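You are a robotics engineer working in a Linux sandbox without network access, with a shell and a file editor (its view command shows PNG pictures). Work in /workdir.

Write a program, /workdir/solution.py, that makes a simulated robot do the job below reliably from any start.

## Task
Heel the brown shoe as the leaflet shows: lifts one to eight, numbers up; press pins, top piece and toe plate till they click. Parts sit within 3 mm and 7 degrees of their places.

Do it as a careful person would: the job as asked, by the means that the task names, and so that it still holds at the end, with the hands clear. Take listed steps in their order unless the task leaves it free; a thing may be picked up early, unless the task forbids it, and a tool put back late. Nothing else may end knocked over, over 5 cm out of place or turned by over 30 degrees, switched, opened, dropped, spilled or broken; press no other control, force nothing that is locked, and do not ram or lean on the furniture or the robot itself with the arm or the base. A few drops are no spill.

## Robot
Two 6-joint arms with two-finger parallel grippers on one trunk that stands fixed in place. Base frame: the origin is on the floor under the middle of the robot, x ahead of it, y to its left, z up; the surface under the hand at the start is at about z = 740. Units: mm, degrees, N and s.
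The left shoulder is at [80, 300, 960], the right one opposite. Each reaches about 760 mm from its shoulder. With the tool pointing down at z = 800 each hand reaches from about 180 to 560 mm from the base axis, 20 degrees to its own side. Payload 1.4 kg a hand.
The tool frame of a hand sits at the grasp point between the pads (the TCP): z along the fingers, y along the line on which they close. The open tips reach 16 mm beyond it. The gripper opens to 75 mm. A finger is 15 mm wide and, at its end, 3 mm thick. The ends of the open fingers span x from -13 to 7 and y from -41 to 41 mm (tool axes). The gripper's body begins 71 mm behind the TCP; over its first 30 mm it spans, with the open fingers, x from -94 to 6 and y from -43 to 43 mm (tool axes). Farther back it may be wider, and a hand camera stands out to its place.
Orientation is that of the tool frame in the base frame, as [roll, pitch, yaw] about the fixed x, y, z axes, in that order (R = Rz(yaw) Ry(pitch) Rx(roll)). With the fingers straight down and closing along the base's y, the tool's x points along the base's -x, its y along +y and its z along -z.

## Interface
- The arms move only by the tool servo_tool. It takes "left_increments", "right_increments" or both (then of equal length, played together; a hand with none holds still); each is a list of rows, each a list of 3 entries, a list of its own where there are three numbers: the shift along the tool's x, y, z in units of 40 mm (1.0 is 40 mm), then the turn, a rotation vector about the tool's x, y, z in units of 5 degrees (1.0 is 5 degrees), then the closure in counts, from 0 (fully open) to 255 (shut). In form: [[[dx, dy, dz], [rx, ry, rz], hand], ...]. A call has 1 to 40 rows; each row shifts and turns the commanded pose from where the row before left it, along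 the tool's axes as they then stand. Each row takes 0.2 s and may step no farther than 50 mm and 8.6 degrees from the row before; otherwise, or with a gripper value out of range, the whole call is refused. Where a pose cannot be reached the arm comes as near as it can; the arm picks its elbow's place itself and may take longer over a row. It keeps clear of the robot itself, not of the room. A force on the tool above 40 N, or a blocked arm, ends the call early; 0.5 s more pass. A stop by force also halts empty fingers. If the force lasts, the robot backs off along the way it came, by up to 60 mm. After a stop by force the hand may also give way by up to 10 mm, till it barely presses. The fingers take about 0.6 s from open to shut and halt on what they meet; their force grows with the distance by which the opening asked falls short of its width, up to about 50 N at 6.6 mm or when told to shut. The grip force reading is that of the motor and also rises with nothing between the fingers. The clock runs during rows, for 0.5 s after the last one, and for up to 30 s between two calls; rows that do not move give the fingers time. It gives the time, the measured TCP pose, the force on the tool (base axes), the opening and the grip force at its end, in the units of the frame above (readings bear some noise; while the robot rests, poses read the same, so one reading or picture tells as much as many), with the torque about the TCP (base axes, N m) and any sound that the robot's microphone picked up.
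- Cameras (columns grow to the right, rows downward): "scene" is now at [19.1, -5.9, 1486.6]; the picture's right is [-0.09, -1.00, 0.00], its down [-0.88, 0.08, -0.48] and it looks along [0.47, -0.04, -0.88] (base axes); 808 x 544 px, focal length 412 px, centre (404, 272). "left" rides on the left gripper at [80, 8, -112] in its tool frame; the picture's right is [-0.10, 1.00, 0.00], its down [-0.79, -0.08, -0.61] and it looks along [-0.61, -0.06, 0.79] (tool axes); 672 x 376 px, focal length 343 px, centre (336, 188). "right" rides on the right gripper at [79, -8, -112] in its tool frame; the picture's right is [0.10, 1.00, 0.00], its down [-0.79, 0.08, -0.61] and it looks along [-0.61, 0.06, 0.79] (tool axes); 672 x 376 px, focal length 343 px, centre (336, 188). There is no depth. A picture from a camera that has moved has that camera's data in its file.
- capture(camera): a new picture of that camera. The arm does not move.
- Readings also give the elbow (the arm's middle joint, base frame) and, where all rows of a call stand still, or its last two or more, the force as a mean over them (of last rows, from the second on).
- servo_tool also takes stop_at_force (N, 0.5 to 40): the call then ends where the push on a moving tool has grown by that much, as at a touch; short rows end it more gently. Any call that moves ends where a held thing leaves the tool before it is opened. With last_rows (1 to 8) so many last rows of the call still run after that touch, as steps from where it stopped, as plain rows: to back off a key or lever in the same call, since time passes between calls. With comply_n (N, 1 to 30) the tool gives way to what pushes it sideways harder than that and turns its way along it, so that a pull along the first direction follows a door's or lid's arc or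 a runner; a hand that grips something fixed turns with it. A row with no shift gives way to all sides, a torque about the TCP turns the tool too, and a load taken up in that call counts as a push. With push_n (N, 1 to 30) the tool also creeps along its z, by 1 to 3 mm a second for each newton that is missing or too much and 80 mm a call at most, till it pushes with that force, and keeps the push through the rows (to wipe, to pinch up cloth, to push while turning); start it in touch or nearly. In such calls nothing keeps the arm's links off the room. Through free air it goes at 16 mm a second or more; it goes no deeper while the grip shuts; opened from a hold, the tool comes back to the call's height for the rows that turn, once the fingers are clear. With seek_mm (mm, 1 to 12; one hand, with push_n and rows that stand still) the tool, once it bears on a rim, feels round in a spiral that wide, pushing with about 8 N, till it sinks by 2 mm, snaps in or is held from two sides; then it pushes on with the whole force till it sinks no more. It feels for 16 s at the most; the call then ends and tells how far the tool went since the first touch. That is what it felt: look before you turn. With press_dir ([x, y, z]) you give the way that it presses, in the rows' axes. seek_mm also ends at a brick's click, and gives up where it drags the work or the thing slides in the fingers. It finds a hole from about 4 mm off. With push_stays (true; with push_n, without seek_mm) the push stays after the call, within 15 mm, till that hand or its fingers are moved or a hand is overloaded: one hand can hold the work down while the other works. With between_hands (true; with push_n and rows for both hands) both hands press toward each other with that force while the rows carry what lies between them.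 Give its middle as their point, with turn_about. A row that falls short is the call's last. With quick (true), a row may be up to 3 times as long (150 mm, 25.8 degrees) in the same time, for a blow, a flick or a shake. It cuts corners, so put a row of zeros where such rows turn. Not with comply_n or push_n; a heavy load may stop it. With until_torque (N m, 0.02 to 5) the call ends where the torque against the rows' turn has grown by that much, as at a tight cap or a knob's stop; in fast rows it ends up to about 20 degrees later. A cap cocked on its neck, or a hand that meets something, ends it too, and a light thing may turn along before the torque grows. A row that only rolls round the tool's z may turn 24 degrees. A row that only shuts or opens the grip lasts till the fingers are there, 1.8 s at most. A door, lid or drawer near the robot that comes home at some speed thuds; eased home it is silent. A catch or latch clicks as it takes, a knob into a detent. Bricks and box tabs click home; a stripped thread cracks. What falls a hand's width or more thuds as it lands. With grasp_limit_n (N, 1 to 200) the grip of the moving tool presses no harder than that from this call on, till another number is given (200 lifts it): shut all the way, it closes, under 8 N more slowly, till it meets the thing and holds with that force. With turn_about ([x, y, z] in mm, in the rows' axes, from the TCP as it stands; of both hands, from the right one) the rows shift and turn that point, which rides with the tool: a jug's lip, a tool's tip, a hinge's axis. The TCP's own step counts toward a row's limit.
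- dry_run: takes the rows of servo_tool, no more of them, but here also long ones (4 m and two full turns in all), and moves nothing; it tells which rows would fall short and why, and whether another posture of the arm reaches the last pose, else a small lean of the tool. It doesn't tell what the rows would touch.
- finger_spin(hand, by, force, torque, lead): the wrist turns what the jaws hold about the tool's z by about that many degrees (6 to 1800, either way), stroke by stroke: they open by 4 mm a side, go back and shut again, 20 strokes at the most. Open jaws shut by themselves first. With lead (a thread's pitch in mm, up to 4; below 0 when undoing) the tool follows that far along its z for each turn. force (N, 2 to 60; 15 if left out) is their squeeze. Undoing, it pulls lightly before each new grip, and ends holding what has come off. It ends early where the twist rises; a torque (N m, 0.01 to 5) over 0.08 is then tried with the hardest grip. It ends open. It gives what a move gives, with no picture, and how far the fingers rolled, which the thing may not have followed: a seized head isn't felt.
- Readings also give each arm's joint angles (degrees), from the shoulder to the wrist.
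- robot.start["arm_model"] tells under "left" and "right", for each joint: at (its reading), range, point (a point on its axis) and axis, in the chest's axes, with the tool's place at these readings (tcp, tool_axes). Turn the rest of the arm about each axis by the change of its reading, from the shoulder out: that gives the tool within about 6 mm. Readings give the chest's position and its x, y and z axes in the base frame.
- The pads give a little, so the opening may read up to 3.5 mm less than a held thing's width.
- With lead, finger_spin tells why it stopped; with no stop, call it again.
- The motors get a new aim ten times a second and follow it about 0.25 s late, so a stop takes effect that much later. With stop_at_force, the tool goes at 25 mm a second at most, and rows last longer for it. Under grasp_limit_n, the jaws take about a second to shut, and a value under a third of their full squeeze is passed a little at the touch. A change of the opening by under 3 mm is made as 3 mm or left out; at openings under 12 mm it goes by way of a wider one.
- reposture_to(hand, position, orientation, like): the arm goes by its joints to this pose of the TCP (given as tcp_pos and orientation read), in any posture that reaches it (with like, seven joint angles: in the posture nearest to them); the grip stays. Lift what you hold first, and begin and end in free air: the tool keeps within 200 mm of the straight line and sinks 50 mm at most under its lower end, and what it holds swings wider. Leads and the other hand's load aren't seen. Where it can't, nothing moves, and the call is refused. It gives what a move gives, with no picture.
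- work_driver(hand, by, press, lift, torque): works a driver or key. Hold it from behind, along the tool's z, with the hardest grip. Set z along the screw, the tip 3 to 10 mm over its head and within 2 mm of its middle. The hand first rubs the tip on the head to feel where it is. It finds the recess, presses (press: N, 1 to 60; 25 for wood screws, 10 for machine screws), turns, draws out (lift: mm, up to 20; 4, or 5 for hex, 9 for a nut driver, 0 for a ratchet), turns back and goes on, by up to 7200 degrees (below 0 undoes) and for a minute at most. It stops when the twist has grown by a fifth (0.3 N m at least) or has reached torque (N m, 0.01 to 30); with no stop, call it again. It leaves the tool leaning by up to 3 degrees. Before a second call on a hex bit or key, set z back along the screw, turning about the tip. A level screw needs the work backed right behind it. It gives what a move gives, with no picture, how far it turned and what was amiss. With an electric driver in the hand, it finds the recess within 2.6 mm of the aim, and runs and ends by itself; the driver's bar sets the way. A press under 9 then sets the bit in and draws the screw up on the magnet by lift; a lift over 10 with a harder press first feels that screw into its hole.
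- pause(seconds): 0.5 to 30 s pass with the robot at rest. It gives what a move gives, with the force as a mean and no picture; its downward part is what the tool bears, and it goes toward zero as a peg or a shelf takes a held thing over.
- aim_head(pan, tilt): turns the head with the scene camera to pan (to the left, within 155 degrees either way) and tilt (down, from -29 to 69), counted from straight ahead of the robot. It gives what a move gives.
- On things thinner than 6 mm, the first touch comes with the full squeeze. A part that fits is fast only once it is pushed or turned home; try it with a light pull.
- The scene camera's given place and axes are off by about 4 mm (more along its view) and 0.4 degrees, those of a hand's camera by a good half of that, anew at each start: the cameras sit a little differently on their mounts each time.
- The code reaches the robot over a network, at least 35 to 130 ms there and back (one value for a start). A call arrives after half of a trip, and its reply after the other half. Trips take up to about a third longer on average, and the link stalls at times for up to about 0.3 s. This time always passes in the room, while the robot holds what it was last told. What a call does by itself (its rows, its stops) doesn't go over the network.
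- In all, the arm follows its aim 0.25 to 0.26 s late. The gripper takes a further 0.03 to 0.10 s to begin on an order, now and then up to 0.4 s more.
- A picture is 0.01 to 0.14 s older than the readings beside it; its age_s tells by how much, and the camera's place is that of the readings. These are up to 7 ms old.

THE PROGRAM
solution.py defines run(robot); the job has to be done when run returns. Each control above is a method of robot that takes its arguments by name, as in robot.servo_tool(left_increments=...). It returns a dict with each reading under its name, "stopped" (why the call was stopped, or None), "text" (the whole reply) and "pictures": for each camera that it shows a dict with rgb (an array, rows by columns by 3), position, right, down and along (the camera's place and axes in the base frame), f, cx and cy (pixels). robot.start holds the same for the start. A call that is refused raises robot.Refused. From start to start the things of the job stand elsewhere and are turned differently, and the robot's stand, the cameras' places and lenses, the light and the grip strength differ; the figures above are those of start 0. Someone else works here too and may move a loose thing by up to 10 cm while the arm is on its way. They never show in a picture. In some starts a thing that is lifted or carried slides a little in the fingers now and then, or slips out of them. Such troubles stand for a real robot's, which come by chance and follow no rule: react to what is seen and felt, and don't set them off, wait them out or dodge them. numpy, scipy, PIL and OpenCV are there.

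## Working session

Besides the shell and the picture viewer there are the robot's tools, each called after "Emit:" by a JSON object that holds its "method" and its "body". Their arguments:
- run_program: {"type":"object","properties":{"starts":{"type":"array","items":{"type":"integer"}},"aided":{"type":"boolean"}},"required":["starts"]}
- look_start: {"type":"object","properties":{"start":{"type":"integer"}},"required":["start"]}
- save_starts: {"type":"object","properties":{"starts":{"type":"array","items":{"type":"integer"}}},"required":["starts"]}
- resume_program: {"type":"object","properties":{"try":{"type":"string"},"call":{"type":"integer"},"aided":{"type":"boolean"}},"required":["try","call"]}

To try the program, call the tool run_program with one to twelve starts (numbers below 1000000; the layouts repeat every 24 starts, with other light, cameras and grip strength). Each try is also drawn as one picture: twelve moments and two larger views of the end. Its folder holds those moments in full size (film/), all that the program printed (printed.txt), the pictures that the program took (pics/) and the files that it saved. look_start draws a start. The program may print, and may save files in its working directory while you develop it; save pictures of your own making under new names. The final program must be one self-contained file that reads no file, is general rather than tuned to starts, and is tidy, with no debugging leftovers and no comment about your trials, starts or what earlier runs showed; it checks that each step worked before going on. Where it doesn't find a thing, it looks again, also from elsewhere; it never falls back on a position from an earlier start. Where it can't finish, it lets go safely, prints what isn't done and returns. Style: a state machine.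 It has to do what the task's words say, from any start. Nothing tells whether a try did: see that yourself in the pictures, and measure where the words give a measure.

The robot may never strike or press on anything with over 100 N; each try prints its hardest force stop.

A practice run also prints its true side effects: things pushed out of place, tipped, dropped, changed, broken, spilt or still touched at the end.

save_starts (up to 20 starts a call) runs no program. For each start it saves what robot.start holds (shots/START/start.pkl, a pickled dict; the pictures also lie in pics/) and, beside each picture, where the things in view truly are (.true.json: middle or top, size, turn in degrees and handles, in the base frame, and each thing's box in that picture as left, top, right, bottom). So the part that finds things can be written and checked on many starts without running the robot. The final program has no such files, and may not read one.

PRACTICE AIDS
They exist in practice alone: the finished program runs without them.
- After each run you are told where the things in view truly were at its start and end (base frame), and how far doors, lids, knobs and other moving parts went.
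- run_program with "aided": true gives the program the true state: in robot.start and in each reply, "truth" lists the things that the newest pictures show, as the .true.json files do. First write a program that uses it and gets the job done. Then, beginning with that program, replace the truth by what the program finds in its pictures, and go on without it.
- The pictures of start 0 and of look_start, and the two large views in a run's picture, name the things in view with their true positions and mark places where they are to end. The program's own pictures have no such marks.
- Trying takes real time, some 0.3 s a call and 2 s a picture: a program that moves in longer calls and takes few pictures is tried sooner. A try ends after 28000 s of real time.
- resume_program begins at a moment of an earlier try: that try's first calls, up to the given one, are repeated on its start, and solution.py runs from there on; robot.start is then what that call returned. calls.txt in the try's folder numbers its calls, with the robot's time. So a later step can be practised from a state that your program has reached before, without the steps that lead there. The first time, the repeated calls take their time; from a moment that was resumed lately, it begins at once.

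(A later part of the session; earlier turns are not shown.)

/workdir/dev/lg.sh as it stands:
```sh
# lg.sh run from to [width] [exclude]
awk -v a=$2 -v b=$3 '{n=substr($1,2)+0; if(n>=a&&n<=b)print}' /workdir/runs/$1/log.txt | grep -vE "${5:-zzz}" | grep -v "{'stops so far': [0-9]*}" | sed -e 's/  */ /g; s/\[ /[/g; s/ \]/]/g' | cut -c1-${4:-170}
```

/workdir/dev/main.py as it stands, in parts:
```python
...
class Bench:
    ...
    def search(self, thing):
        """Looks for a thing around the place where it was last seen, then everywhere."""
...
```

Emit:
{"method": "run_program", "body": {"starts": [24,25,26,27,28,30,32,34,35,36,43,46], "aided": true}}

```text
start 24: the program ran to its end; ended at 1506 s after 1081 calls; force stops 0; side effects: none; picture: runs/021_start24/film.png
truly, at the start (base frame, mm): number one heel lift middle [540.0, 305.0, 760.0], turned -90.0 degrees; number two heel lift middle [425.0, -281.0, 760.0], turned -90.0 degrees; number three heel lift middle [425.0, 197.0, 760.0], turned -90.0 degrees; number four heel lift middle [540.0, -389.0, 760.0], turned -90.0 degrees; number five heel lift middle [540.0, 195.0, 760.0], turned -90.0 degrees; number six heel lift middle [425.0, 298.0, 760.0], turned -90.0 degrees; number seven heel lift middle [425.0, -393.0, 760.0], turned -90.0 degrees; number eight heel lift middle [540.0, -289.0, 760.0], turned -90.0 degrees; heel pin middle [345.0, -110.0, 775.0], turned -90.0 degrees; toe plate middle [344.0, -197.0, 757.0], turned -90.0 degrees; brown lasted shoe middle [500.0, -75.0, 828.0], turned -90.0 degrees; heel building board middle [455.0, -45.0, 752.0], turned -90.0 degrees; blue sock middle [706.0, -469.0, 743.0], its own corners (two of the hem, then the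 upper outer ends) [[647.0, -611.0, 745.0], [777.0, -479.0, 744.0], [722.0, -305.0, 745.0], [664.0, -327.0, 748.0]], the middle of its top edge [693.0, -489.0, 743.0], 100% lying open; right-foot cork footbed middle [555.0, 292.0, 514.0], turned 90.0 degrees; red flannel middle [719.0, 506.0, 758.0], its own corners [[663.0, 558.0, 741.0], [694.0, 451.0, 741.0], [825.0, 431.0, 741.0], [774.0, 617.0, 741.0]], 35% lying open; yellow duster middle [783.0, 309.0, 756.0], its own corners [[884.0, 357.0, 741.0], [858.0, 244.0, 741.0], [793.0, 209.0, 771.0], [671.0, 314.0, 741.0]], 36% lying open
truly, at the end (base frame, mm): number one heel lift middle [501.0, 28.0, 874.0], turned -90.0 degrees; number two heel lift middle [501.0, 27.0, 879.0], turned -90.0 degrees; number three heel lift middle [501.0, 25.0, 883.0], turned -90.0 degrees; number four heel lift middle [502.0, 24.0, 887.0], turned -92.0 degrees; number five heel lift middle [501.0, 23.0, 892.0], turned -92.0 degrees; number six heel lift middle [501.0, 22.0, 896.0], turned -93.0 degrees; number seven heel lift middle [501.0, 21.0, 901.0], turned -93.0 degrees; number eight heel lift middle [501.0, 20.0, 905.0], turned -93.0 degrees; rubber top piece middle [501.0, 18.0, 913.0], turned -93.0 degrees; toe plate middle [503.0, -201.0, 908.0], turned -90.0 degrees; brown lasted shoe middle [501.0, -75.0, 828.0], turned -90.0 degrees; heel building board middle [455.0, -45.0, 752.0], turned -90.0 degrees

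start 25: the program ran to its end; ended at 2203 s after 1225 calls; force stops 1, the hardest at 40 N; side effects: none; picture: runs/021_start25/film.png
truly, at the start (base frame, mm): number one heel lift middle [490.0, 405.0, 760.0], turned -90.0 degrees; number two heel lift middle [375.0, -181.0, 760.0], turned -90.0 degrees; number three heel lift middle [375.0, 297.0, 760.0], turned -90.0 degrees; number four heel lift middle [490.0, -289.0, 760.0], turned -90.0 degrees; number five heel lift middle [490.0, 295.0, 760.0], turned -90.0 degrees; number six heel lift middle [375.0, 398.0, 760.0], turned -90.0 degrees; number seven heel lift middle [375.0, -293.0, 760.0], turned -90.0 degrees; number eight heel lift middle [490.0, -189.0, 760.0], turned -90.0 degrees; rubber top piece middle [295.0, 130.0, 762.0], turned -90.0 degrees; toe plate middle [294.0, -97.0, 757.0], turned -90.0 degrees; brown lasted shoe middle [450.0, 25.0, 828.0], turned -90.0 degrees; heel building board middle [405.0, 55.0, 752.0], turned -90.0 degrees; blue sock middle [656.0, -369.0, 743.0], its own corners (two of the hem, then the upper outer ends) [[597.0, -511.0, 745.0], [727.0, -379.0, 744.0], [672.0, -205.0, 745.0], [614.0, -227.0, 748.0]], the middle of its top edge [643.0, -389.0, 743.0], 100% lying open; yellow duster middle [733.0, 409.0, 756.0], its own corners [[834.0, 457.0, 741.0], [808.0, 344.0, 741.0], [743.0, 309.0, 771.0], [621.0, 414.0, 741.0]], 36% lying open; right-foot sandal sole middle [505.0, 260.0, 524.0], turned 90.0 degrees; blue sock middle [761.0, -369.0, 743.0], its own corners (two of the hem, then the upper outer ends) [[702.0, -512.0, 744.0], [832.0, -379.0, 744.0], [777.0, -205.0, 745.0], [719.0, -227.0, 748.0]], the middle of its top edge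 [748.0, -389.0, 743.0], 100% lying open
truly, at the end (base frame, mm): number one heel lift middle [451.0, 128.0, 874.0], turned -90.0 degrees; number two heel lift middle [451.0, 127.0, 879.0], turned -90.0 degrees; number five heel lift middle [451.0, 123.0, 892.0], turned -90.0 degrees; number eight heel lift middle [451.0, 120.0, 905.0], turned -91.0 degrees; rubber top piece middle [290.0, 13.0, 769.0], turned -87.0 degrees; toe plate middle [294.0, -97.0, 757.0], turned -90.0 degrees; brown lasted shoe middle [450.0, 25.0, 828.0], turned -90.0 degrees; heel building board middle [405.0, 55.0, 752.0], turned -90.0 degrees; blue sock middle [656.0, -369.0, 743.0], its own corners (two of the hem, then the upper outer ends) [[597.0, -511.0, 745.0], [727.0, -379.0, 744.0], [672.0, -205.0, 745.0], [614.0, -227.0, 748.0]], the middle of its top edge [643.0, -389.0, 743.0], 100% lying open
Stopped: the arm was stopped. Not done: top piece, toe plate.

start 26: the program ran to its end; ended at 687 s after 436 calls; force stops 0; side effects: none; picture: runs/021_start26/film.png
truly, at the start (base frame, mm): number one heel lift middle [590.0, 405.0, 760.0], turned -90.0 degrees; number two heel lift middle [475.0, -181.0, 760.0], turned -90.0 degrees; number three heel lift middle [475.0, 297.0, 760.0], turned -90.0 degrees; number four heel lift middle [590.0, -289.0, 760.0], turned -90.0 degrees; number five heel lift middle [590.0, 295.0, 760.0], turned -90.0 degrees; number six heel lift middle [475.0, 398.0, 760.0], turned -90.0 degrees; number seven heel lift middle [475.0, -293.0, 760.0], turned -90.0 degrees; number eight heel lift middle [590.0, -189.0, 760.0], turned -90.0 degrees; rubber top piece middle [395.0, 130.0, 762.0], turned -90.0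 degrees; toe plate middle [394.0, -97.0, 757.0], turned -90.0 degrees; heel building board middle [505.0, 55.0, 752.0], turned -90.0 degrees; brown lasted shoe middle [550.0, 25.0, 828.0], turned -90.0 degrees; blue sock middle [756.0, -369.0, 743.0], its own corners (two of the hem, then the upper outer ends) [[697.0, -511.0, 745.0], [827.0, -379.0, 744.0], [772.0, -205.0, 745.0], [714.0, -227.0, 748.0]], the middle of its top edge [743.0, -389.0, 743.0], 100% lying open; box lid middle [310.0, -648.0, 668.0], turned -90.0 degrees; right-foot sandal sole middle [605.0, 260.0, 524.0], turned 90.0 degrees; right-foot cork footbed middle [605.0, 392.0, 514.0], turned 90.0 degrees
truly, at the end (base frame, mm): number one heel lift middle [550.0, 128.0, 874.0], turned -90.0 degrees; number two heel lift middle [550.0, 127.0, 879.0], turned -90.0 degrees; number three heel lift middle [550.0, 125.0, 883.0], turned -90.0 degrees; number four heel lift middle [550.0, 125.0, 887.0], turned -90.0 degrees; number five heel lift middle [550.0, 123.0, 892.0], turned -90.0 degrees; number six heel lift middle [550.0, 122.0, 896.0], turned -90.0 degrees; number seven heel lift middle [549.0, 121.0, 901.0], turned -90.0 degrees; number eight heel lift middle [549.0, 120.0, 905.0], turned -90.0 degrees; rubber top piece middle [550.0, 118.0, 913.0], turned -91.0 degrees; toe plate middle [553.0, -101.0, 908.0], turned -90.0 degrees; brown lasted shoe middle [550.0, 25.0, 828.0], turned -90.0 degrees; heel building board middle [505.0, 55.0, 752.0], turned -90.0 degrees; yellow right-foot shoe last middle [140.0, -648.0, 1074.0], turned 99.0 degrees

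start 27: the program ran to its end; ended at 727 s after 470 calls; force stops 0; side effects: none; picture: runs/021_start27/film.png
truly, at the start (base frame, mm): number one heel lift middle [590.0, 355.0, 760.0], turned -90.0 degrees; number two heel lift middle [475.0, -231.0, 760.0], turned -90.0 degrees; number three heel lift middle [475.0, 247.0, 760.0], turned -90.0 degrees; number four heel lift middle [590.0, -339.0, 760.0], turned -90.0 degrees; number five heel lift middle [590.0, 245.0, 760.0], turned -90.0 degrees; number six heel lift middle [475.0, 348.0, 760.0], turned -90.0 degrees; number seven heel lift middle [475.0, -343.0, 760.0], turned -90.0 degrees; number eight heel lift middle [590.0, -239.0, 760.0], turned -90.0 degrees; rubber top piece middle [395.0, 80.0, 762.0], turned -90.0 degrees; toe plate middle [394.0, -147.0, 757.0], turned -90.0 degrees; brown lasted shoe middle [550.0, -25.0, 828.0], turned -90.0 degrees; heel building board middle [505.0, 5.0, 752.0], turned -90.0 degrees; blue sock middle [756.0, -419.0, 743.0], its own corners (two of the hem, then the upper outer ends) [[697.0, -561.0, 745.0], [827.0, -429.0, 744.0], [772.0, -255.0, 745.0], [714.0, -277.0, 748.0]], the middle of its top edge [743.0, -439.0, 743.0], 100% lying open; right-foot cork footbed middle [605.0, 342.0, 514.0], turned 90.0 degrees; right-foot sandal sole middle [605.0, 210.0, 524.0], turned 90.0 degrees
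truly, at the end (base frame, mm): number one heel lift middle [550.0, 78.0, 874.0], turned -90.0 degrees; number two heel lift middle [550.0, 77.0, 879.0], turned -90.0 degrees; number three heel lift middle [550.0, 75.0, 883.0], turned -90.0 degrees; number four heel lift middle [551.0, 74.0, 887.0], turned -92.0 degrees; number five heel lift middle [551.0, 73.0, 892.0], turned -93.0 degrees; number six heel lift middle [551.0, 71.0, 896.0], turned -93.0 degrees; number seven heel lift middle [551.0, 70.0, 901.0], turned -94.0 degrees; number eight heel lift middle [551.0, 69.0, 905.0], turned -95.0 degrees; rubber top piece middle [550.0, 68.0, 913.0], turned -96.0 degrees; toe plate middle [553.0, -151.0, 908.0], turned -90.0 degrees; brown lasted shoe middle [550.0, -25.0, 828.0], turned -90.0 degrees; yellow right-foot shoe last middle [140.0, -698.0, 1074.0], turned 99.0 degrees; heel building board middle [505.0, 5.0, 752.0], turned -90.0 degrees

start 28: the program ran to its end; ended at 705 s after 469 calls; force stops 0; side effects: none; picture: runs/021_start28/film.png
truly, at the start (base frame, mm): number one heel lift middle [590.0, 305.0, 760.0], turned -90.0 degrees; number two heel lift middle [475.0, -281.0, 760.0], turned -90.0 degrees; number three heel lift middle [475.0, 197.0, 760.0], turned -90.0 degrees; number four heel lift middle [590.0, -389.0, 760.0], turned -90.0 degrees; number five heel lift middle [590.0, 195.0, 760.0], turned -90.0 degrees; number six heel lift middle [475.0, 298.0, 760.0], turned -90.0 degrees; number seven heel lift middle [475.0, -393.0, 760.0], turned -90.0 degrees; number eight heel lift middle [590.0, -289.0, 760.0], turned -90.0 degrees; heel pin middle [395.0, -65.0, 775.0], turned -90.0 degrees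; heel pin middle [395.0, -110.0, 775.0], turned -90.0 degrees; rubber top piece middle [395.0, 30.0, 762.0], turned -90.0 degrees; toe plate middle [394.0, -197.0, 757.0], turned -90.0 degrees; brown lasted shoe middle [550.0, -75.0, 828.0], turned -90.0 degrees; heel building board middle [505.0, -45.0, 752.0], turned -90.0 degrees; blue sock middle [756.0, -469.0, 743.0], its own corners (two of the hem, then the upper outer ends) [[697.0, -611.0, 745.0], [827.0, -479.0, 744.0], [772.0, -305.0, 745.0], [714.0, -327.0, 748.0]], the middle of its top edge [743.0, -489.0, 743.0], 100% lying open; right-foot cork footbed middle [605.0, 292.0, 514.0], turned 90.0 degrees
truly, at the end (base frame, mm): number one heel lift middle [550.0, 28.0, 874.0], turned -91.0 degrees; number two heel lift middle [550.0, 27.0, 879.0], turned -91.0 degrees; number three heel lift middle [550.0, 26.0, 883.0], turned -90.0 degrees; number four heel lift middle [550.0, 24.0, 887.0], turned -90.0 degrees; number five heel lift middle [550.0, 23.0, 892.0], turned -90.0 degrees; number six heel lift middle [550.0, 22.0, 896.0], turned -90.0 degrees; number seven heel lift middle [550.0, 21.0, 901.0], turned -90.0 degrees; number eight heel lift middle [550.0, 19.0, 905.0], turned -90.0 degrees; rubber top piece middle [391.0, -86.0, 769.0], turned -90.0 degrees; toe plate middle [394.0, -197.0, 757.0], turned -90.0 degrees; brown lasted shoe middle [550.0, -75.0, 828.0], turned -90.0 degrees; heel building board middle [505.0, -45.0, 752.0], turned -90.0 degrees; yellow right-foot shoe last middle [140.0, -748.0, 1074.0], turned 99.0 degrees
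Stopped: the top piece is nowhere to be seen. Not done: top piece, toe plate.

start 30: the program ran to its end; ended at 663 s after 439 calls; force stops 0; side effects: none; picture: runs/021_start30/film.png
truly, at the start (base frame, mm): number one heel lift middle [540.0, 405.0, 760.0], turned -90.0 degrees; number two heel lift middle [425.0, -181.0, 760.0], turned -90.0 degrees; number three heel lift middle [425.0, 297.0, 760.0], turned -90.0 degrees; number four heel lift middle [540.0, -289.0, 760.0], turned -90.0 degrees; number five heel lift middle [540.0, 295.0, 760.0], turned -90.0 degrees; number six heel lift middle [425.0, 398.0, 760.0], turned -90.0 degrees; number seven heel lift middle [425.0, -293.0, 760.0], turned -90.0 degrees; number eight heel lift middle [540.0, -189.0, 760.0], turned -90.0 degrees; rubber top piece middle [345.0, 130.0, 762.0], turned -90.0 degrees; toe plate middle [344.0, -97.0, 757.0], turned -90.0 degrees; heel building board middle [455.0, 55.0, 752.0], turned -90.0 degrees; brown lasted shoe middle [500.0, 25.0, 828.0], turned -90.0 degrees; blue sock middle [706.0, -369.0, 743.0], its own corners (two of the hem, then the upper outer ends) [[647.0, -511.0, 745.0], [777.0, -379.0, 744.0], [722.0, -205.0, 745.0], [664.0, -227.0, 748.0]], the middle of its top edge [693.0, -389.0, 743.0], 100% lying open; yellow duster middle [783.0, 409.0, 756.0], its own corners [[884.0, 457.0, 741.0], [858.0, 344.0, 741.0], [793.0, 309.0, 771.0], [671.0, 414.0, 741.0]], 36% lying open; box lid middle [260.0, -648.0, 668.0], turned -90.0 degrees; blue sock middle [811.0, -369.0, 743.0], its own corners (two of the hem, then the upper outer ends) [[752.0, -512.0, 744.0], [882.0, -379.0, 744.0], [827.0, -205.0, 745.0], [769.0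, -227.0, 748.0]], the middle of its top edge [798.0, -389.0, 743.0], 100% lying open
truly, at the end (base frame, mm): number one heel lift middle [500.0, 128.0, 874.0], turned -90.0 degrees; number two heel lift middle [500.0, 127.0, 879.0], turned -90.0 degrees; number three heel lift middle [500.0, 125.0, 883.0], turned -90.0 degrees; number four heel lift middle [500.0, 124.0, 887.0], turned -90.0 degrees; number five heel lift middle [500.0, 123.0, 892.0], turned -90.0 degrees; number six heel lift middle [500.0, 122.0, 896.0], turned -90.0 degrees; number seven heel lift middle [500.0, 121.0, 901.0], turned -90.0 degrees; number eight heel lift middle [501.0, 120.0, 905.0], turned -90.0 degrees; rubber top piece middle [500.0, 118.0, 913.0], turned -90.0 degrees; toe plate middle [503.0, -101.0, 908.0], turned -90.0 degrees; brown lasted shoe middle [500.0, 25.0, 828.0], turned -90.0 degrees; heel building board middle [455.0, 55.0, 752.0], turned -90.0 degrees

start 32: the program ran to its end; ended at 590 s after 354 calls; force stops 0; side effects: none; picture: runs/021_start32/film.png
truly, at the start (base frame, mm): number one heel lift middle [490.0, 405.0, 760.0], turned -90.0 degrees; number two heel lift middle [375.0, -181.0, 760.0], turned -90.0 degrees; number three heel lift middle [375.0, 297.0, 760.0], turned -90.0 degrees; number four heel lift middle [490.0, -289.0, 760.0], turned -90.0 degrees; number five heel lift middle [490.0, 295.0, 760.0], turned -90.0 degrees; number six heel lift middle [375.0, 398.0, 760.0], turned -90.0 degrees; number seven heel lift middle [375.0, -293.0, 760.0], turned -90.0 degrees; number eight heel lift middle [490.0, -189.0, 760.0], turned -90.0 degrees; toe plate middle [294.0, -97.0, 757.0], turned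 -90.0 degrees; brown lasted shoe middle [450.0, 25.0, 828.0], turned -90.0 degrees; heel building board middle [405.0, 55.0, 752.0], turned -90.0 degrees; blue sock middle [656.0, -369.0, 743.0], its own corners (two of the hem, then the upper outer ends) [[597.0, -511.0, 745.0], [727.0, -379.0, 744.0], [672.0, -205.0, 745.0], [614.0, -227.0, 748.0]], the middle of its top edge [643.0, -389.0, 743.0], 100% lying open; yellow duster middle [733.0, 409.0, 756.0], its own corners [[834.0, 457.0, 741.0], [808.0, 344.0, 741.0], [743.0, 309.0, 771.0], [621.0, 414.0, 741.0]], 36% lying open; blue sock middle [761.0, -369.0, 743.0], its own corners (two of the hem, then the upper outer ends) [[702.0, -512.0, 744.0], [832.0, -379.0, 744.0], [777.0, -205.0, 745.0], [719.0, -227.0, 748.0]], the middle of its top edge [748.0, -389.0, 743.0], 100% lying open; heel leaflet middle [720.0, 34.0, 873.0], turned -92.0 degrees; red flannel middle [669.0, 606.0, 758.0], its own corners [[613.0, 658.0, 741.0], [644.0, 551.0, 741.0], [775.0, 531.0, 741.0], [724.0, 717.0, 741.0]], 35% lying open
truly, at the end (base frame, mm): number one heel lift middle [450.0, 127.0, 874.0], turned -91.0 degrees; number two heel lift middle [386.0, -172.0, 760.0], turned -82.0 degrees; number three heel lift middle [375.0, 297.0, 760.0], turned -90.0 degrees; number four heel lift middle [490.0, -289.0, 760.0], turned -90.0 degrees; number five heel lift middle [490.0, 295.0, 760.0], turned -90.0 degrees; number six heel lift middle [375.0, 398.0, 760.0], turned -90.0 degrees; number seven heel lift middle [375.0, -293.0, 760.0], turned -90.0 degrees; number eight heel lift middle [490.0, -189.0, 760.0], turned -90.0 degrees; heel pin middle [450.0, 127.0, 886.0], turned -63.0 degrees; heel pin middle [450.0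, 105.0, 886.0], turned -64.0 degrees; toe plate middle [294.0, -97.0, 757.0], turned -90.0 degrees; brown lasted shoe middle [450.0, 25.0, 828.0], turned -90.0 degrees; heel building board middle [405.0, 55.0, 752.0], turned -90.0 degrees
Stopped: the hand does not come to rest in its place. Not done: lift 2, lift 3, lift 4, lift 5, lift 6, lift 7, lift 8, top piece, toe plate.

start 34: the program ran to its end; ended at 396 s after 253 calls; force stops 0; side effects: none; picture: runs/021_start34/film.png
truly, at the start (base frame, mm): number one heel lift middle [540.0, 255.0, 760.0], turned -90.0 degrees; number two heel lift middle [425.0, -331.0, 760.0], turned -90.0 degrees; number three heel lift middle [425.0, 147.0, 760.0], turned -90.0 degrees; number four heel lift middle [540.0, -439.0, 760.0], turned -90.0 degrees; number five heel lift middle [540.0, 145.0, 760.0], turned -90.0 degrees; number six heel lift middle [425.0, 248.0, 760.0], turned -90.0 degrees; number seven heel lift middle [425.0, -443.0, 760.0], turned -90.0 degrees; number eight heel lift middle [540.0, -339.0, 760.0], turned -90.0 degrees; heel pin middle [345.0, -115.0, 775.0], turned -90.0 degrees; heel pin middle [345.0, -160.0, 775.0], turned -90.0 degrees; toe plate middle [344.0, -247.0, 757.0], turned -90.0 degrees; brown lasted shoe middle [500.0, -125.0, 828.0], turned -90.0 degrees; heel building board middle [455.0, -95.0, 752.0], turned -90.0 degrees; red flannel middle [719.0, 456.0, 758.0], its own corners [[663.0, 508.0, 741.0], [694.0, 401.0, 741.0], [825.0, 381.0, 741.0], [774.0, 567.0, 741.0]], 35% lying open; blue sock middle [706.0, -519.0, 743.0], its own corners (two of the hem, then the upper outer ends) [[647.0, -661.0, 745.0], [777.0, -529.0, 744.0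], [722.0, -355.0, 745.0], [664.0, -377.0, 748.0]], the middle of its top edge [693.0, -539.0, 743.0], 100% lying open; right-foot cork footbed middle [555.0, 242.0, 514.0], turned 90.0 degrees
truly, at the end (base frame, mm): number one heel lift middle [500.0, -22.0, 874.0], turned -90.0 degrees; number two heel lift middle [500.0, -23.0, 879.0], turned -90.0 degrees; number three heel lift middle [501.0, -24.0, 883.0], turned -90.0 degrees; number four heel lift middle [501.0, -25.0, 887.0], turned -90.0 degrees; number five heel lift middle [501.0, -26.0, 892.0], turned -90.0 degrees; number six heel lift middle [501.0, -27.0, 896.0], turned -90.0 degrees; number seven heel lift middle [500.0, -28.0, 901.0], turned -90.0 degrees; number eight heel lift middle [501.0, -30.0, 905.0], turned -90.0 degrees; heel pin middle [500.0, -44.0, 887.0], turned -92.0 degrees; heel pin middle [500.0, -22.0, 887.0], turned -80.0 degrees; rubber top piece middle [345.0, -20.0, 762.0], turned -90.0 degrees; toe plate middle [344.0, -247.0, 757.0], turned -90.0 degrees; brown lasted shoe middle [500.0, -125.0, 828.0], turned -90.0 degrees; heel building board middle [455.0, -95.0, 752.0], turned -90.0 degrees
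Stopped: the top piece is out of reach. Not done: top piece, toe plate.

start 35: the program ran to its end; ended at 638 s after 413 calls; force stops 0; side effects: none; picture: runs/021_start35/film.png
truly, at the start (base frame, mm): number one heel lift middle [540.0, 455.0, 760.0], turned -90.0 degrees; number two heel lift middle [425.0, -131.0, 760.0], turned -90.0 degrees; number three heel lift middle [425.0, 347.0, 760.0], turned -90.0 degrees; number four heel lift middle [540.0, -239.0, 760.0], turned -90.0 degrees; number five heel lift middle [540.0, 345.0, 760.0], turned -90.0 degrees; number six heel lift middle [425.0, 448.0, 760.0], turned -90.0 degrees; number seven heel lift middle [425.0, -243.0, 760.0], turned -90.0 degrees; number eight heel lift middle [540.0, -139.0, 760.0], turned -90.0 degrees; rubber top piece middle [345.0, 180.0, 762.0], turned -90.0 degrees; brown lasted shoe middle [500.0, 75.0, 828.0], turned -90.0 degrees; heel building board middle [455.0, 105.0, 752.0], turned -90.0 degrees; blue sock middle [706.0, -319.0, 743.0], its own corners (two of the hem, then the upper outer ends) [[647.0, -461.0, 745.0], [777.0, -329.0, 744.0], [722.0, -155.0, 745.0], [664.0, -177.0, 748.0]], the middle of its top edge [693.0, -339.0, 743.0], 100% lying open; right-foot sandal sole middle [555.0, 310.0, 524.0], turned 90.0 degrees; right-foot cork footbed middle [555.0, 442.0, 514.0], turned 90.0 degrees; heel leaflet middle [792.0, 120.0, 873.0], turned -81.0 degrees; shoe box middle [260.0, -598.0, 623.0], turned -90.0 degrees
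truly, at the end (base frame, mm): number one heel lift middle [500.0, 178.0, 874.0], turned -90.0 degrees; number two heel lift middle [500.0, 177.0, 879.0], turned -90.0 degrees; number three heel lift middle [500.0, 175.0, 883.0], turned -90.0 degrees; number four heel lift middle [500.0, 174.0, 887.0], turned -90.0 degrees; number five heel lift middle [500.0, 173.0, 892.0], turned -90.0 degrees; number six heel lift middle [501.0, 171.0, 896.0], turned -89.0 degrees; number seven heel lift middle [501.0, 170.0, 901.0], turned -89.0 degrees; number eight heel lift middle [501.0, 169.0, 905.0], turned -89.0 degrees; rubber top piece middle [500.0, 168.0, 913.0], turned -89.0 degrees; toe plate middle [503.0, -51.0, 908.0], turned -90.0 degrees; brown lasted shoe middle [500.0, 75.0, 828.0], turned -90.0 degrees; heel building board middle [455.0, 105.0, 752.0], turned -90.0 degrees; yellow right-foot shoe last middle [90.0, -598.0, 1074.0], turned 99.0 degrees

start 36: the program ran to its end; ended at 246 s after 168 calls; force stops 0; side effects: none; picture: runs/021_start36/film.png
truly, at the start (base frame, mm): number one heel lift middle [540.0, 355.0, 760.0], turned -90.0 degrees; number two heel lift middle [425.0, -231.0, 760.0], turned -90.0 degrees; number three heel lift middle [425.0, 247.0, 760.0], turned -90.0 degrees; number four heel lift middle [540.0, -339.0, 760.0], turned -90.0 degrees; number five heel lift middle [540.0, 245.0, 760.0], turned -90.0 degrees; number six heel lift middle [425.0, 348.0, 760.0], turned -90.0 degrees; number seven heel lift middle [425.0, -343.0, 760.0], turned -90.0 degrees; number eight heel lift middle [540.0, -239.0, 760.0], turned -90.0 degrees; rubber top piece middle [345.0, 80.0, 762.0], turned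 -90.0 degrees; toe plate middle [344.0, -147.0, 757.0], turned -90.0 degrees; brown lasted shoe middle [500.0, -25.0, 828.0], turned -90.0 degrees; heel building board middle [455.0, 5.0, 752.0], turned -90.0 degrees; blue sock middle [706.0, -419.0, 743.0], its own corners (two of the hem, then the upper outer ends) [[647.0, -561.0, 745.0], [777.0, -429.0, 744.0], [722.0, -255.0, 745.0], [664.0, -277.0, 748.0]], the middle of its top edge [693.0, -439.0, 743.0], 100% lying open; right-foot cork footbed middle [555.0, 342.0, 514.0], turned 90.0 degrees; right-foot sandal sole middle [555.0, 210.0, 524.0], turned 90.0 degrees; yellow duster middle [783.0, 359.0, 756.0], its own corners [[884.0, 407.0, 741.0], [858.0, 294.0, 741.0], [793.0, 259.0, 771.0], [671.0, 364.0, 741.0]], 36% lying open
truly, at the end (base frame, mm): number one heel lift middle [500.0, 78.0, 874.0], turned -90.0 degrees; number two heel lift middle [470.0, 30.0, 884.0], turned -90.0 degrees; number three heel lift middle [425.0, 247.0, 760.0], turned -90.0 degrees; number four heel lift middle [540.0, -339.0, 760.0], turned -90.0 degrees; number five heel lift middle [540.0, 245.0, 760.0], turned -90.0 degrees; number six heel lift middle [425.0, 348.0, 760.0], turned -90.0 degrees; number seven heel lift middle [425.0, -343.0, 760.0], turned -90.0 degrees; number eight heel lift middle [540.0, -239.0, 760.0], turned -90.0 degrees; heel pin middle [500.0, 77.0, 886.0], turned -66.0 degrees; heel pin middle [500.0, 55.0, 886.0], turned -70.0 degrees; rubber top piece middle [345.0, 80.0, 762.0], turned -90.0 degrees; toe plate middle [344.0, -147.0, 757.0], turned -90.0 degrees; brown lasted shoe middle [500.0, -25.0, 828.0], turned -90.0 degrees; heel building board middle [455.0, 5.0, 752.0],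 turned -90.0 degrees; yellow right-foot shoe last middle [90.0, -698.0, 1074.0], turned 99.0 degrees
Stopped: the lift 2 is nowhere to be seen. Not done: lift 2, lift 3, lift 4, lift 5, lift 6, lift 7, lift 8, top piece, toe plate.

start 43: the program ran to its end; ended at 732 s after 446 calls; force stops 0; side effects: none; picture: runs/021_start43/film.png
truly, at the start (base frame, mm): number one heel lift middle [590.0, 255.0, 760.0], turned -90.0 degrees; number two heel lift middle [475.0, -331.0, 760.0], turned -90.0 degrees; number three heel lift middle [475.0, 147.0, 760.0], turned -90.0 degrees; number four heel lift middle [590.0, -439.0, 760.0], turned -90.0 degrees; number five heel lift middle [590.0, 145.0, 760.0], turned -90.0 degrees; number six heel lift middle [475.0, 248.0, 760.0], turned -90.0 degrees; number seven heel lift middle [475.0, -443.0, 760.0], turned -90.0 degrees; number eight heel lift middle [590.0, -339.0, 760.0], turned -90.0 degrees; heel pin middle [395.0, -115.0, 775.0], turned -90.0 degrees; heel pin middle [395.0, -160.0, 775.0], turned -90.0 degrees; rubber top piece middle [395.0, -20.0, 762.0], turned -90.0 degrees; toe plate middle [394.0, -247.0, 757.0], turned -90.0 degrees; brown lasted shoe middle [550.0, -125.0, 828.0], turned -90.0 degrees; heel building board middle [505.0, -95.0, 752.0], turned -90.0 degrees; green box left lid wing middle [532.0, 158.0, 621.0], turned to 0.0 degrees (shut 90.0, open 0.0); red flannel middle [769.0, 456.0, 758.0], its own corners [[713.0, 508.0, 741.0], [744.0, 401.0, 741.0], [875.0, 381.0, 741.0], [824.0, 567.0, 741.0]], 35% lying open
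truly, at the end (base frame, mm): number one heel lift middle [550.0, -22.0, 874.0], turned -90.0 degrees; number two heel lift middle [550.0, -24.0, 879.0], turned -90.0 degrees; number three heel lift middle [550.0, -25.0, 883.0], turned -90.0 degrees; number four heel lift middle [550.0, -26.0, 887.0], turned -90.0 degrees; number five heel lift middle [550.0, -28.0, 892.0], turned -90.0 degrees; number six heel lift middle [549.0, -28.0, 896.0], turned -90.0 degrees; number seven heel lift middle [549.0, -29.0, 901.0], turned -90.0 degrees; number eight heel lift middle [549.0, -30.0, 905.0], turned -90.0 degrees; rubber top piece middle [550.0, -32.0, 913.0], turned -91.0 degrees; toe plate middle [553.0, -251.0, 908.0], turned -90.0 degrees; brown lasted shoe middle [550.0, -125.0, 828.0], turned -90.0 degrees; heel building board middle [505.0, -95.0, 752.0], turned -90.0 degrees; green box left lid wing middle [532.0, 158.0, 621.0], turned to 0.0 degrees (shut 90.0, open 0.0)
truly, parts that move: green box left lid wing turns from 90 (shut) to 0 (open) degrees: 0 at the start, 0 to 0 on the way, 0 at the end

start 46: the program ran to its end; ended at 596 s after 394 calls; force stops 0; side effects: none; picture: runs/021_start46/film.png
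truly, at the start (base frame, mm): number one heel lift middle [540.0, 255.0, 760.0], turned -90.0 degrees; number two heel lift middle [425.0, -331.0, 760.0], turned -90.0 degrees; number three heel lift middle [425.0, 147.0, 760.0], turned -90.0 degrees; number four heel lift middle [540.0, -439.0, 760.0], turned -90.0 degrees; number five heel lift middle [540.0, 145.0, 760.0], turned -90.0 degrees; number six heel lift middle [425.0, 248.0, 760.0], turned -90.0 degrees; number seven heel lift middle [425.0, -443.0, 760.0], turned -90.0 degrees; number eight heel lift middle [540.0, -339.0, 760.0], turned -90.0 degrees; heel pin middle [345.0, -115.0, 775.0], turned -90.0 degrees; heel pin middle [345.0, -160.0, 775.0], turned -90.0 degrees; toe plate middle [344.0, -247.0, 757.0], turned -90.0 degrees; brown lasted shoe middle [500.0, -125.0, 828.0], turned -90.0 degrees; heel building board middle [455.0, -95.0, 752.0], turned -90.0 degrees; red flannel middle [719.0, 456.0, 758.0], its own corners [[663.0, 508.0, 741.0], [694.0, 401.0, 741.0], [825.0, 381.0, 741.0], [774.0, 567.0, 741.0]], 35% lying open; heel leaflet middle [761.0, -132.0, 873.0], turned -95.0 degrees; blue sock middle [706.0, -519.0, 743.0], its own corners (two of the hem, then the upper outer ends) [[647.0, -661.0, 745.0], [777.0, -529.0, 744.0], [722.0, -355.0, 745.0], [664.0, -377.0, 748.0]], the middle of its top edge [693.0, -539.0, 743.0], 100% lying open
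truly, at the end (base frame, mm): number one heel lift middle [500.0, -22.0, 874.0], turned -90.0 degrees; number two heel lift middle [500.0, -23.0, 879.0], turned -90.0 degrees; number three heel lift middle [500.0, -24.0, 883.0], turned -90.0 degrees; number four heel lift middle [500.0, -26.0, 887.0], turned -91.0 degrees; number five heel lift middle [500.0, -27.0, 892.0], turned -90.0 degrees; number six heel lift middle [500.0, -28.0, 896.0], turned -90.0 degrees; number seven heel lift middle [500.0, -29.0, 901.0], turned -90.0 degrees; number eight heel lift middle [500.0, -30.0, 905.0], turned -90.0 degrees; heel pin middle [500.0, -45.0, 887.0], turned -90.0 degrees; heel pin middle [500.0, -23.0, 887.0], turned -79.0 degrees; rubber top piece middle [500.0, -32.0, 913.0], turned -91.0 degrees; toe plate middle [503.0, -251.0, 908.0], turned -90.0 degrees; brown lasted shoe middle [500.0, -125.0, 828.0], turned -90.0 degrees; heel building board middle [455.0, -95.0, 752.0], turned -90.0 degrees
```

```bash
cd /workdir; cat > dev/res.py <<'E'
import sys,glob,re
for d in sorted(glob.glob('/workdir/runs/'+sys.argv[1]+'*')):
    s=''; last=None; xx={}
    for l in open(d+'/log.txt'):
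        m=re.search(r'RES (\w+) (\w+) (\w+)',l)
        if m:
            n=m[2][0].upper()+m[3][0]
            if n!=last: s+=' '+n+':'; last=n
            s+={'ON':'+','MISS':'-','NOCLICK':'n'}[m[1]]
        m=re.search(r'\[(\d+) .*XX (.*)',l)
        if m: s+='X'; xx.setdefault(m[2][:60],[]).append(m[1])
        if "'thud" in l: s+='(thud)'
        if "'pop" in l: s+='(pop)'
        if 'Traceback' in l: s+=' CRASH'
    print(d.split('_start')[-1],re.sub(r' \w\w:\+(?= |$)','',s),'|',l.split()[-1],'|','; '.join('%s @%s'%(k,','.join(v[:4])) for k,v in xx.items()))
E
python dev/res.py 021
```

```text
24  Tp:+n+n+n+nX+n+n+n+nX+n+n+n+nX+n+n+n+nX+n+n+n+nX+n+n+n+nX+n+n+n+nX+n+n+n++ | 4877 | push top piece the top piece does not click @343,424,527,620
25  L1:+XXXXXXXXX L3:+XXX L4:+X L5:--+XX L6:+XXXXXX L7:+XXXXXXX L8:-XX-+XXXXXXXXXX | 4408 | offer lift 2 the arm was stopped @113,118,135,139; pick lift 2 the arm was stopped @225; offer lift 4 the arm was stopped @307,312; pick lift 4 the arm was stopped @358; offer lift 5 the hand does not come to rest in its place @431; pick lift 6 the hand does not come to rest in its place @526; offer lift 6 the hand does not come to rest in its place @593; offer lift 7 the arm was stopped @653,658,708,714; put_back lift 7 the arm was stopped @718; pick lift 7 the arm was stopped @750; offer lift 8 the arm was stopped @815,820,841,847; pick lift 8 the arm was stopped @911,1016; offer lift 8 the hand does not come to rest in its place @1004; pick top piece the arm was stopped @1071,1078,1082,1089; offer top piece the hand does not come to rest in its place @1136,1168
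26  Tp:++ | 1583 | 
27  Tp:+n++ | 1719 | 
28  L5:+X L8:+XXXXXXXXXX | 1288 | offer lift 6 the lift 6 is not where it was expected @227; pick top piece the top piece is not where it was expected @312,324,338,350; locate top piece the top piece is nowhere to be seen @466
30  Tp:+n++ | 1559 | 
32  L1:+XXXXXXXXXX | 867 | offer lift 2 the arm was stopped @107,112,133,138; pick lift 2 the hand does not come to rest in its place @179,213,247,281
34  L2:-+ L8:+X | 707 | pick top piece the top piece is out of reach @250
35  Tp:+n++ | 1483 | 
36  L1:+XX | 463 | offer lift 2 the arm was stopped @125; locate lift 2 the lift 2 is nowhere to be seen @165
43  P2:+X L2:-+ Tp:++ | 1607 | pick lift 1 the lift 1 is not where it was expected @84
46  L4:--+ Tp:++ | 1226 | 
```

```bash
cd /workdir && grep -h "RES.*top piece" runs/021_*/log.txt | grep -v NOCLICK | sed -e 's/  */ /g; s/\[ /[/g; s/ \]/]/g; s/RES ON top piece//' | awk 'NR<=10 || NR>=30' | cut -c1-120; sh dev/lg.sh 021_start24 262 300 170 "settle|look|bear (4|8) "
```

```text
[277 422]  l 31 try 0 swung [-1.4 -0.6 -3.5 -0.2] seen [-0.4 -2.8 -3.1 -1.5] tops [1.1 -1. 1.1 -1.4]
[294 443]  l 31 try 1 swung [-0.8 -2.2 -3.9 0.3] seen [-0.2 -3.2 -3.5 -1.8] tops [0.9 0.2 0.9 -0.4]
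[314 467]  l 31 try 2 swung [0.1 -1. -1.7 0.1] seen [1.3 -1.8 -1.5 -1.7] tops [0.9 0.1 0.9 -0.5]
[334 493]  l 30 try 3 swung [0.1 -1.3 -3.1 -0.2] seen [-0.2 -3.2 -3. 2.2] tops [-0.9 -1.5 -0.9 -0.5]
[356 519]  l 30 try 4 swung [0. -1.4 -3.3 0.] seen [0.1 -3. -3.2 2.2] tops [-0.8 -0.9 -0.8 -0.1]
[378 548]  l 30 try 5 swung [-0.4 -0.7 -3.5 -0.4] seen [0. -2.7 -3.4 1.9] tops [-1. -0.9 -1. -0.1]
[395 568]  l 30 try 6 swung [-0.4 1. -1.8 -0.1] seen [-1.1 -0.4 -1.7 1.8] tops [-1. -0.9 -1. -0.1]
[415 593]  l 31 try 7 swung [0.2 -1.1 -2.8 -0.2] seen [-0.2 -2.9 -2.7 0.2] tops [-0.9 -1.1 -0.9 -0.9]
[452 654]  r 33 try 8 swung [-0.7 0.2 -2.8 0.4] seen [-1.3 -0.7 -2.2 -0.3] tops [-0.9 0.1 -0.9 -0.2]
[476 686]  r 32 try 9 swung [-1.1 -1.5 -2.9 -0.1] seen [0.2 -2.8 -2.7 0.2] tops [1.1 -1.1 1.1 -1.]
[954 1324]  r 27 try 29 swung [0.4 -0.8 -3. 0.3] seen [0.2 -2.1 -2.8 -1.3] tops [-0.2 -0.3 -0.2 -0.9]
[989 1377]  r 28 try 30 swung [-0.5 -0.8 -3.3 0.] seen [-0.1 -1.8 -3.1 -1.5] tops [0.4 -0. 0.4 -0.6]
[1011 1406]  r 27 try 31 swung [-0.6 -1.1 -2.6 0.3] seen [-0.3 -1.4 -2.7 -2.4] tops [0.6 0.4 0.6 -0.6]
[1023 1419] == PRESS top piece 
[365 585]  l 23 try 0 swung [-0.6 -3.1 -3.6 0.1] seen [-0.6 -2.7 -3.4 -0.1] tops [1.1 0.4 1.1 0.3]
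[376 597] == PRESS top piece 
[368 582]  l 30 try 0 swung [0. -2.8 -2.3 -0.2] seen [0.5 -2.4 -2. 0.4] tops [0.9 1.2 0.9 1.5]
[397 622]  l 30 try 1 swung [-0.7 -0.9 -4. -0.3] seen [-0.6 -2.2 -3.8 -5.6] tops [-0.3 0.7 -0.3 -1.3]
[408 635] == PRESS top piece 
[349 542]  l 20 try 0 swung [0.3 -1.7 -4.5 0.5] seen [1.2 -2.4 -4.2 1.1] tops [1.3 -0.7 1.3 -0.4]
[372 572]  l 21 try 1 swung [-1.9 -1. -3.9 -0.1] seen [-1. -2.1 -3.8 0.4] tops [0.7 -0.7 0.7 -0.5]
[384 584] == PRESS top piece 
[327 519]  l 19 try 0 swung [0.5 -0.5 -3.8 0.2] seen [0.4 0.4 -3.3 0.3] tops [0.1 1.2 0.1 1.1]
[345 541]  l 20 try 1 swung [0.3 -2.8 -3.6 0.6] seen [-0.2 -3.5 -3.4 1.3] tops [-0.4 -0.7 -0.4 -0.3]
[356 552] == PRESS top piece 
[379 634]  r 38 try 0 swung [-0.3 -2. -3.6 0.] seen [-0.1 -2.9 -3.2 -0.3] tops [0.4 0.4 0.4 0.4]
[391 648] == PRESS top piece 
[325 504]  r 25 try 0 swung [-0.4 -1.2 -4.6 0.1] seen [-0.4 -3.5 -4.4 -0.6] tops [1.1 -0.6 1.1 -0.7]
[337 516] == PRESS top piece 
[263 398] est-true lift 8[-10. 1.8 0.5] top piece[-10.9 1.6 -0.8] true [([345.0, 30.0, 762.0], -90.0, 0)]
[263 398] lined up [0.04 -0.07 -0.02 -0.16 0.02 0.12] -0.7
[264 400] opening 45.8
[264 400] == OFFER top piece 
[266 405] est-true lift 8[-10. 2.4 0.3] top piece[-5.8 2.1 -1.1] true [([502.0, 18.0, 943.0], -92.0, 0)]
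[270 412] est-true lift 8[-9.7 2.3 0.2] top piece[-7.6 1.7 -0.9] true [([499.0, 19.0, 926.0], -91.0, 2)]
[274 420] est-true lift 8[-9.5 2.2 0.2] top piece[-7. 2. -1.] true [([500.0, 18.0, 927.0], -92.0, 2)]
[274 420] lined up [-0.43 0.21 -0. -0.31 0.18 -0.19] 9.9
[276 422] swing -14.4 missing 0.8 [-0.31 -1.73 0.99 0.04 0.22 -1.1] [-1.5 1.5 1.6]
[277 422] est-true lift 8[-10.9 2. -0.3] top piece[-8. 1.7 -2.] true [([500.0, 18.0, 915.0], -92.0, 1)]
[277 422] inhand [-0.18 -1.5 1.05 0.68 -0.12 -0.09]
[277 422] RES ON top piece l 31 try 0 swung [-1.4 -0.6 -3.5 -0.2] seen [-0.4 -2.8 -3.1 -1.5] tops [1.1 -1. 1.1 -1.4]
[277 422] == PUSH top piece 
[280 425] bear 12 [-1.76 -0.23 -1.62 0.73 0.4 -1.84] [1.3 -1.3 11.5]
[281 426] bear 16 [-1.23 1.63 -3.19 1.12 0.14 -1.98] [0.2 1.3 12.7]
[282 427] bear 20 [-1.2 2.16 -5.08 1.31 -0.04 -2.07] [1.1 -0.5 18.8]
[283 428] bear 24 [-0.66 3.51 -7.56 1.6 -0.31 -2.22] [-0.9 1.9 21.6]
[284 429] bear 28 [-0.48 4.09 -13.14 2.07 -0.76 -2.26] [1.5 -0.4 26.]
[285 430] bear 9 [-1.72 -0.95 -2.12 0.51 -0.1 -2.14] [-3.5 2.9 9.8]
[286 432] bear 0 [-0.51 -2.84 1.07 0.01 -0.17 -1.9] [-3.1 2. -0.8]
[286 432] RES NOCLICK top piece l 31 try 0 swung [-1.4 -0.6 -3.5 -0.2] seen [-0.5 -2.8 -3.4 -1.9] tops [1.1 -1. 1.1 -1.4]
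[287 433] swing 10.0 missing 0.5 [-0.83 -3.19 9.95 -0.86 0.36 -1.92] [1.2 -0.6 -2.3]
[287 433] == OFFER top piece 
[289 437] est-true lift 8[-11.1 2.7 0.2] top piece[-7.4 2.3 -1.4] true [([498.0, 18.0, 940.0], -90.0, 0)]
[292 442] est-true lift 8[-11. 2.8 0.1] top piece[-7.5 2.7 -1.6] true [([500.0, 18.0, 925.0], -92.0, 2)]
[292 442] lined up [-0.45 0.02 -0. -1.02 -0.4 0.38] 7.2
[293 443] swing -11.7 missing 0.8 [0.06 -2.26 0.57 -0.72 -0.43 -1.38] [-7.1 6. -1.5]
[294 443] est-true lift 8[-11.1 2.9 -0.4] top piece[-7.6 2.7 -2.4] true [([500.0, 18.0, 915.0], -92.0, 1)]
[294 443] inhand [-0.15 -1.37 1.18 0.78 0.01 0.06]
[294 443] RES ON top piece l 31 try 1 swung [-0.8 -2.2 -3.9 0.3] seen [-0.2 -3.2 -3.5 -1.8] tops [0.9 0.2 0.9 -0.4]
[294 443] == PUSH top piece 
[297 446] bear 12 [-1.74 0.05 -1.98 0.1 -0.41 -2.09] [-4.3 3.6 8.3]
[298 447] bear 16 [-1.55 1.11 -3.57 0.4 -0.42 -2.28] [-1.1 1.5 13.8]
[299 448] bear 20 [-1.82 2.05 -4.96 0.69 -0.6 -2.38] [-3.2 3.5 17.9]
[300 449] bear 24 [-0.59 3.12 -7.93 1.18 -0.87 -2.52] [-1. 0.9 22.1]
```

```bash
cd /workdir && sh dev/lg.sh 021_start32 96 152 250 "settle|est-true|look"| head -24; echo; sh dev/lg.sh 021_start36 110 128 250 "settle|est-true|look"; echo; sh dev/lg.sh 021_start28 298 325 200 "settle|est-true"
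```

```text
[96 138] tops [-0.3 0.3 -0.3 -0.4]
[96 138] == PICK lift 2 
[96 138] plan lift 2 right tilt 26 yaw 0 z 761.9 to block [23. 23. 132. 2. 100. 19.] [57. 33. 110. 23. 112. 53.]
[103 151] lined up [-0.81 -0.18 0.39 -0.46 0.46 0.2] 0.3
[104 152] opening 66.4
[104 152] == OFFER lift 2 
[107 159] !! servo_tool {'right hand out of reach, approached as far as the arm can': "row 2 (row 2: the arm would meet the robot's body; short by 12.0 mm and 2.0 degrees)"}
[107 159] XX offer lift 2 the arm was stopped
[107 159] == RECOVER lift 2 the arm was stopped
[109 161] swing 12.0 missing -5.4 [7.72 -6.81 33.38 -1.83 -3.11 0.38] [2.9 5.8 -2.4]
[109 161] == OFFER lift 2 
[112 165] !! servo_tool {'right hand out of reach, approached as far as the arm can': "row 2 (row 2: the arm would meet the robot's body; short by 17.0 mm and 2.0 degrees)"}
[112 165] XX offer lift 2 the arm was stopped
[112 165] == RECOVER lift 2 the arm was stopped
[115 168] swing 12.0 missing -0.5 [8.58 -6.84 35.17 -1.98 -2.76 0.24] [-1.8 -1.9 -3.9]
[115 168] == PUT_BACK lift 2 
[118 177] swing -21.4 missing -2.1 [-197.66 -80.34 -10.37 0.42 0.58 0.01] [-3. -1.5 2.]
[119 178] == PICK lift 2 
[119 178] plan lift 2 right tilt 22 yaw 0 z 759.7 to block [22. 24. 129. 7. 98. 19.] [56. 34. 108. 27. 108. 53.]
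[128 193] lined up [0.92 -1.17 -0.36 0.69 -0.36 -0.36] 8.9
[129 195] swing -9.9 missing -2.6 [8.47 3.33 -6.28] [-1.1 -1.6 1.4]
[130 196] opening 66.6
[130 196] == OFFER lift 2 
[133 203] !! servo_tool {'right hand out of reach, approached as far as the arm can': "row 2 (row 2: the arm would meet the robot's body; short by 10.0 mm and 1.0 degrees)"}

[112 173] lined up [-0.6 0.86 0. -0.68 -0.94 1.36] 10.0
[114 176] swing -10.0 missing 3.1 [1.28 -0.15 3.84 -0.96 -1.28 1.44] [-2.6 -0.9 5.6]
[114 176] inhand [0.04 -1.1 0.1 -0.53 0.65 0.32]
[115 177] == PICK lift 2 
[115 177] plan lift 2 left tilt 22 yaw 0 z 769.5 to shoe [52. 41. 96. 29. 106. 54.] [28. 41. 68. 50. 99. 30.]
[121 189] lined up [0.63 0.41 -0.25 -0.05 -0.2 0.46] 8.5
[123 191] swing -9.5 missing 3.7 [9.53 -0.01 0.86] [-2.3 3.2 5.3]
[124 193] opening 66.4
[124 193] == OFFER lift 2 
[125 196] !! servo_tool {'stopped': 'stopped in row 13 (left hand): the held thing left the tool; the commanded pose is now the measured one'}
[125 196] XX offer lift 2 the arm was stopped
[125 196] == RECOVER lift 2 the arm was stopped

[300 463] swing -15.8 missing 3.2 [0.19 -1.32 3.93 0.47 0.65 -0.01] [4.3 3.4 3.8]
[301 463] look r shoe:0.89/0.42[-0. 0.6 -0.4 0. 0. 0.] L7:1.00/0.42 L8:0.95/1.00[-0. 0. 0. -0. 0.1 -0.] ~pin 1:0.41/1.00 ~pin 2:0.41/1.00
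[301 463] inhand [0.1 -1.06 0.5 0.12 -0.04 0.55]
[301 463] RES ON lift 8 r 41 try 0 swung [0.2 -1. -5.1 -0.2] seen [0.2 -1.9 -4.8 -0.] tops [-0.1 -0.3 0. -0.3]
[302 464] == CHECK lift 8 
[304 466] look r shoe:0.98/0.57[1.2 0. 1.1 -0.1 -0.1 0.1] ~L7:1.00/0.18 L8:0.93/0.77[0. -0.3 -0.7 -0.2 -0.4 0.5] pin 1:0.71/1.00 pin 2:0.71/1.00
[304 466] sits lift 8 [0.02 -0.21 -0.6 -0.15 -0.41 0.5]
[305 466] look r shoe:0.95/0.59[-0. 0.2 0.2 0. 0. -0.] L8:0.93/0.78[0.1 0.1 -0.5 -0.1 -0.2 0.4]
[305 466] tops [0. 0.3 0. 0.4]
[305 466] == PICK top piece 
[305 466] plan top piece left tilt 38 yaw -0 z 765.8 to shoe [46. 33. 118. -0. 115. 40.] [34. 45. 59. 42. 109. 29.]
[309 476] look l top piece:0.88/1.00[-1.5 -1.1 1.6 -0.2 0.2 0.1] block:0.95/0.87
[311 479] look l top piece:0.85/0.93[0.3 -0.3 0.2 -0.1 -0.1 0.1] block:0.90/0.83
[311 479] lined up [-0.09 -0.3 0.07 0.04 -0.01 0.05] -0.3
[312 481] XX pick top piece the top piece is not where it was expected
[312 481] == RECOVER top piece the top piece is not where it was expected
[314 482] swing 12.0 missing -0.7 [-1.6 1.7 -2.4]
[316 485] look l block:0.94/1.00 toe plate:0.98/1.00 shoe:1.00/0.11[0.3 0.1 0.5 -0. -0.1 0.1] L8:0.95/0.36
[316 485] found top piece [393.56 28. 764.25] 89.9
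[316 485] == PICK top piece 
[316 485] plan top piece right tilt 22 yaw -0 z 764.3 to block [47. 46. 87. 30. 105. 46.] [34. 31. 113. 17. 101. 34.]
[320 493] look r top piece:0.94/1.00[1.7 -0.1 2.3 -0.3 -0.8 0.1] block:0.95/0.81
[322 496] look r top piece:0.89/1.00[-0. 0. 0.5 0.1 -0.2 0.1] block:0.95/0.64
[322 496] lined up [0.46 -0.75 -0.19 -0.74 -1.03 0.37] 8.3
[323 497] swing -9.3 missing 0.7 [0.97 0.78 -2.92] [-1.7 -1.5 1.5]
[324 498] XX pick top piece the top piece is not where it was expected
[324 498] == RECOVER top piece the top piece is not where it was expected
```

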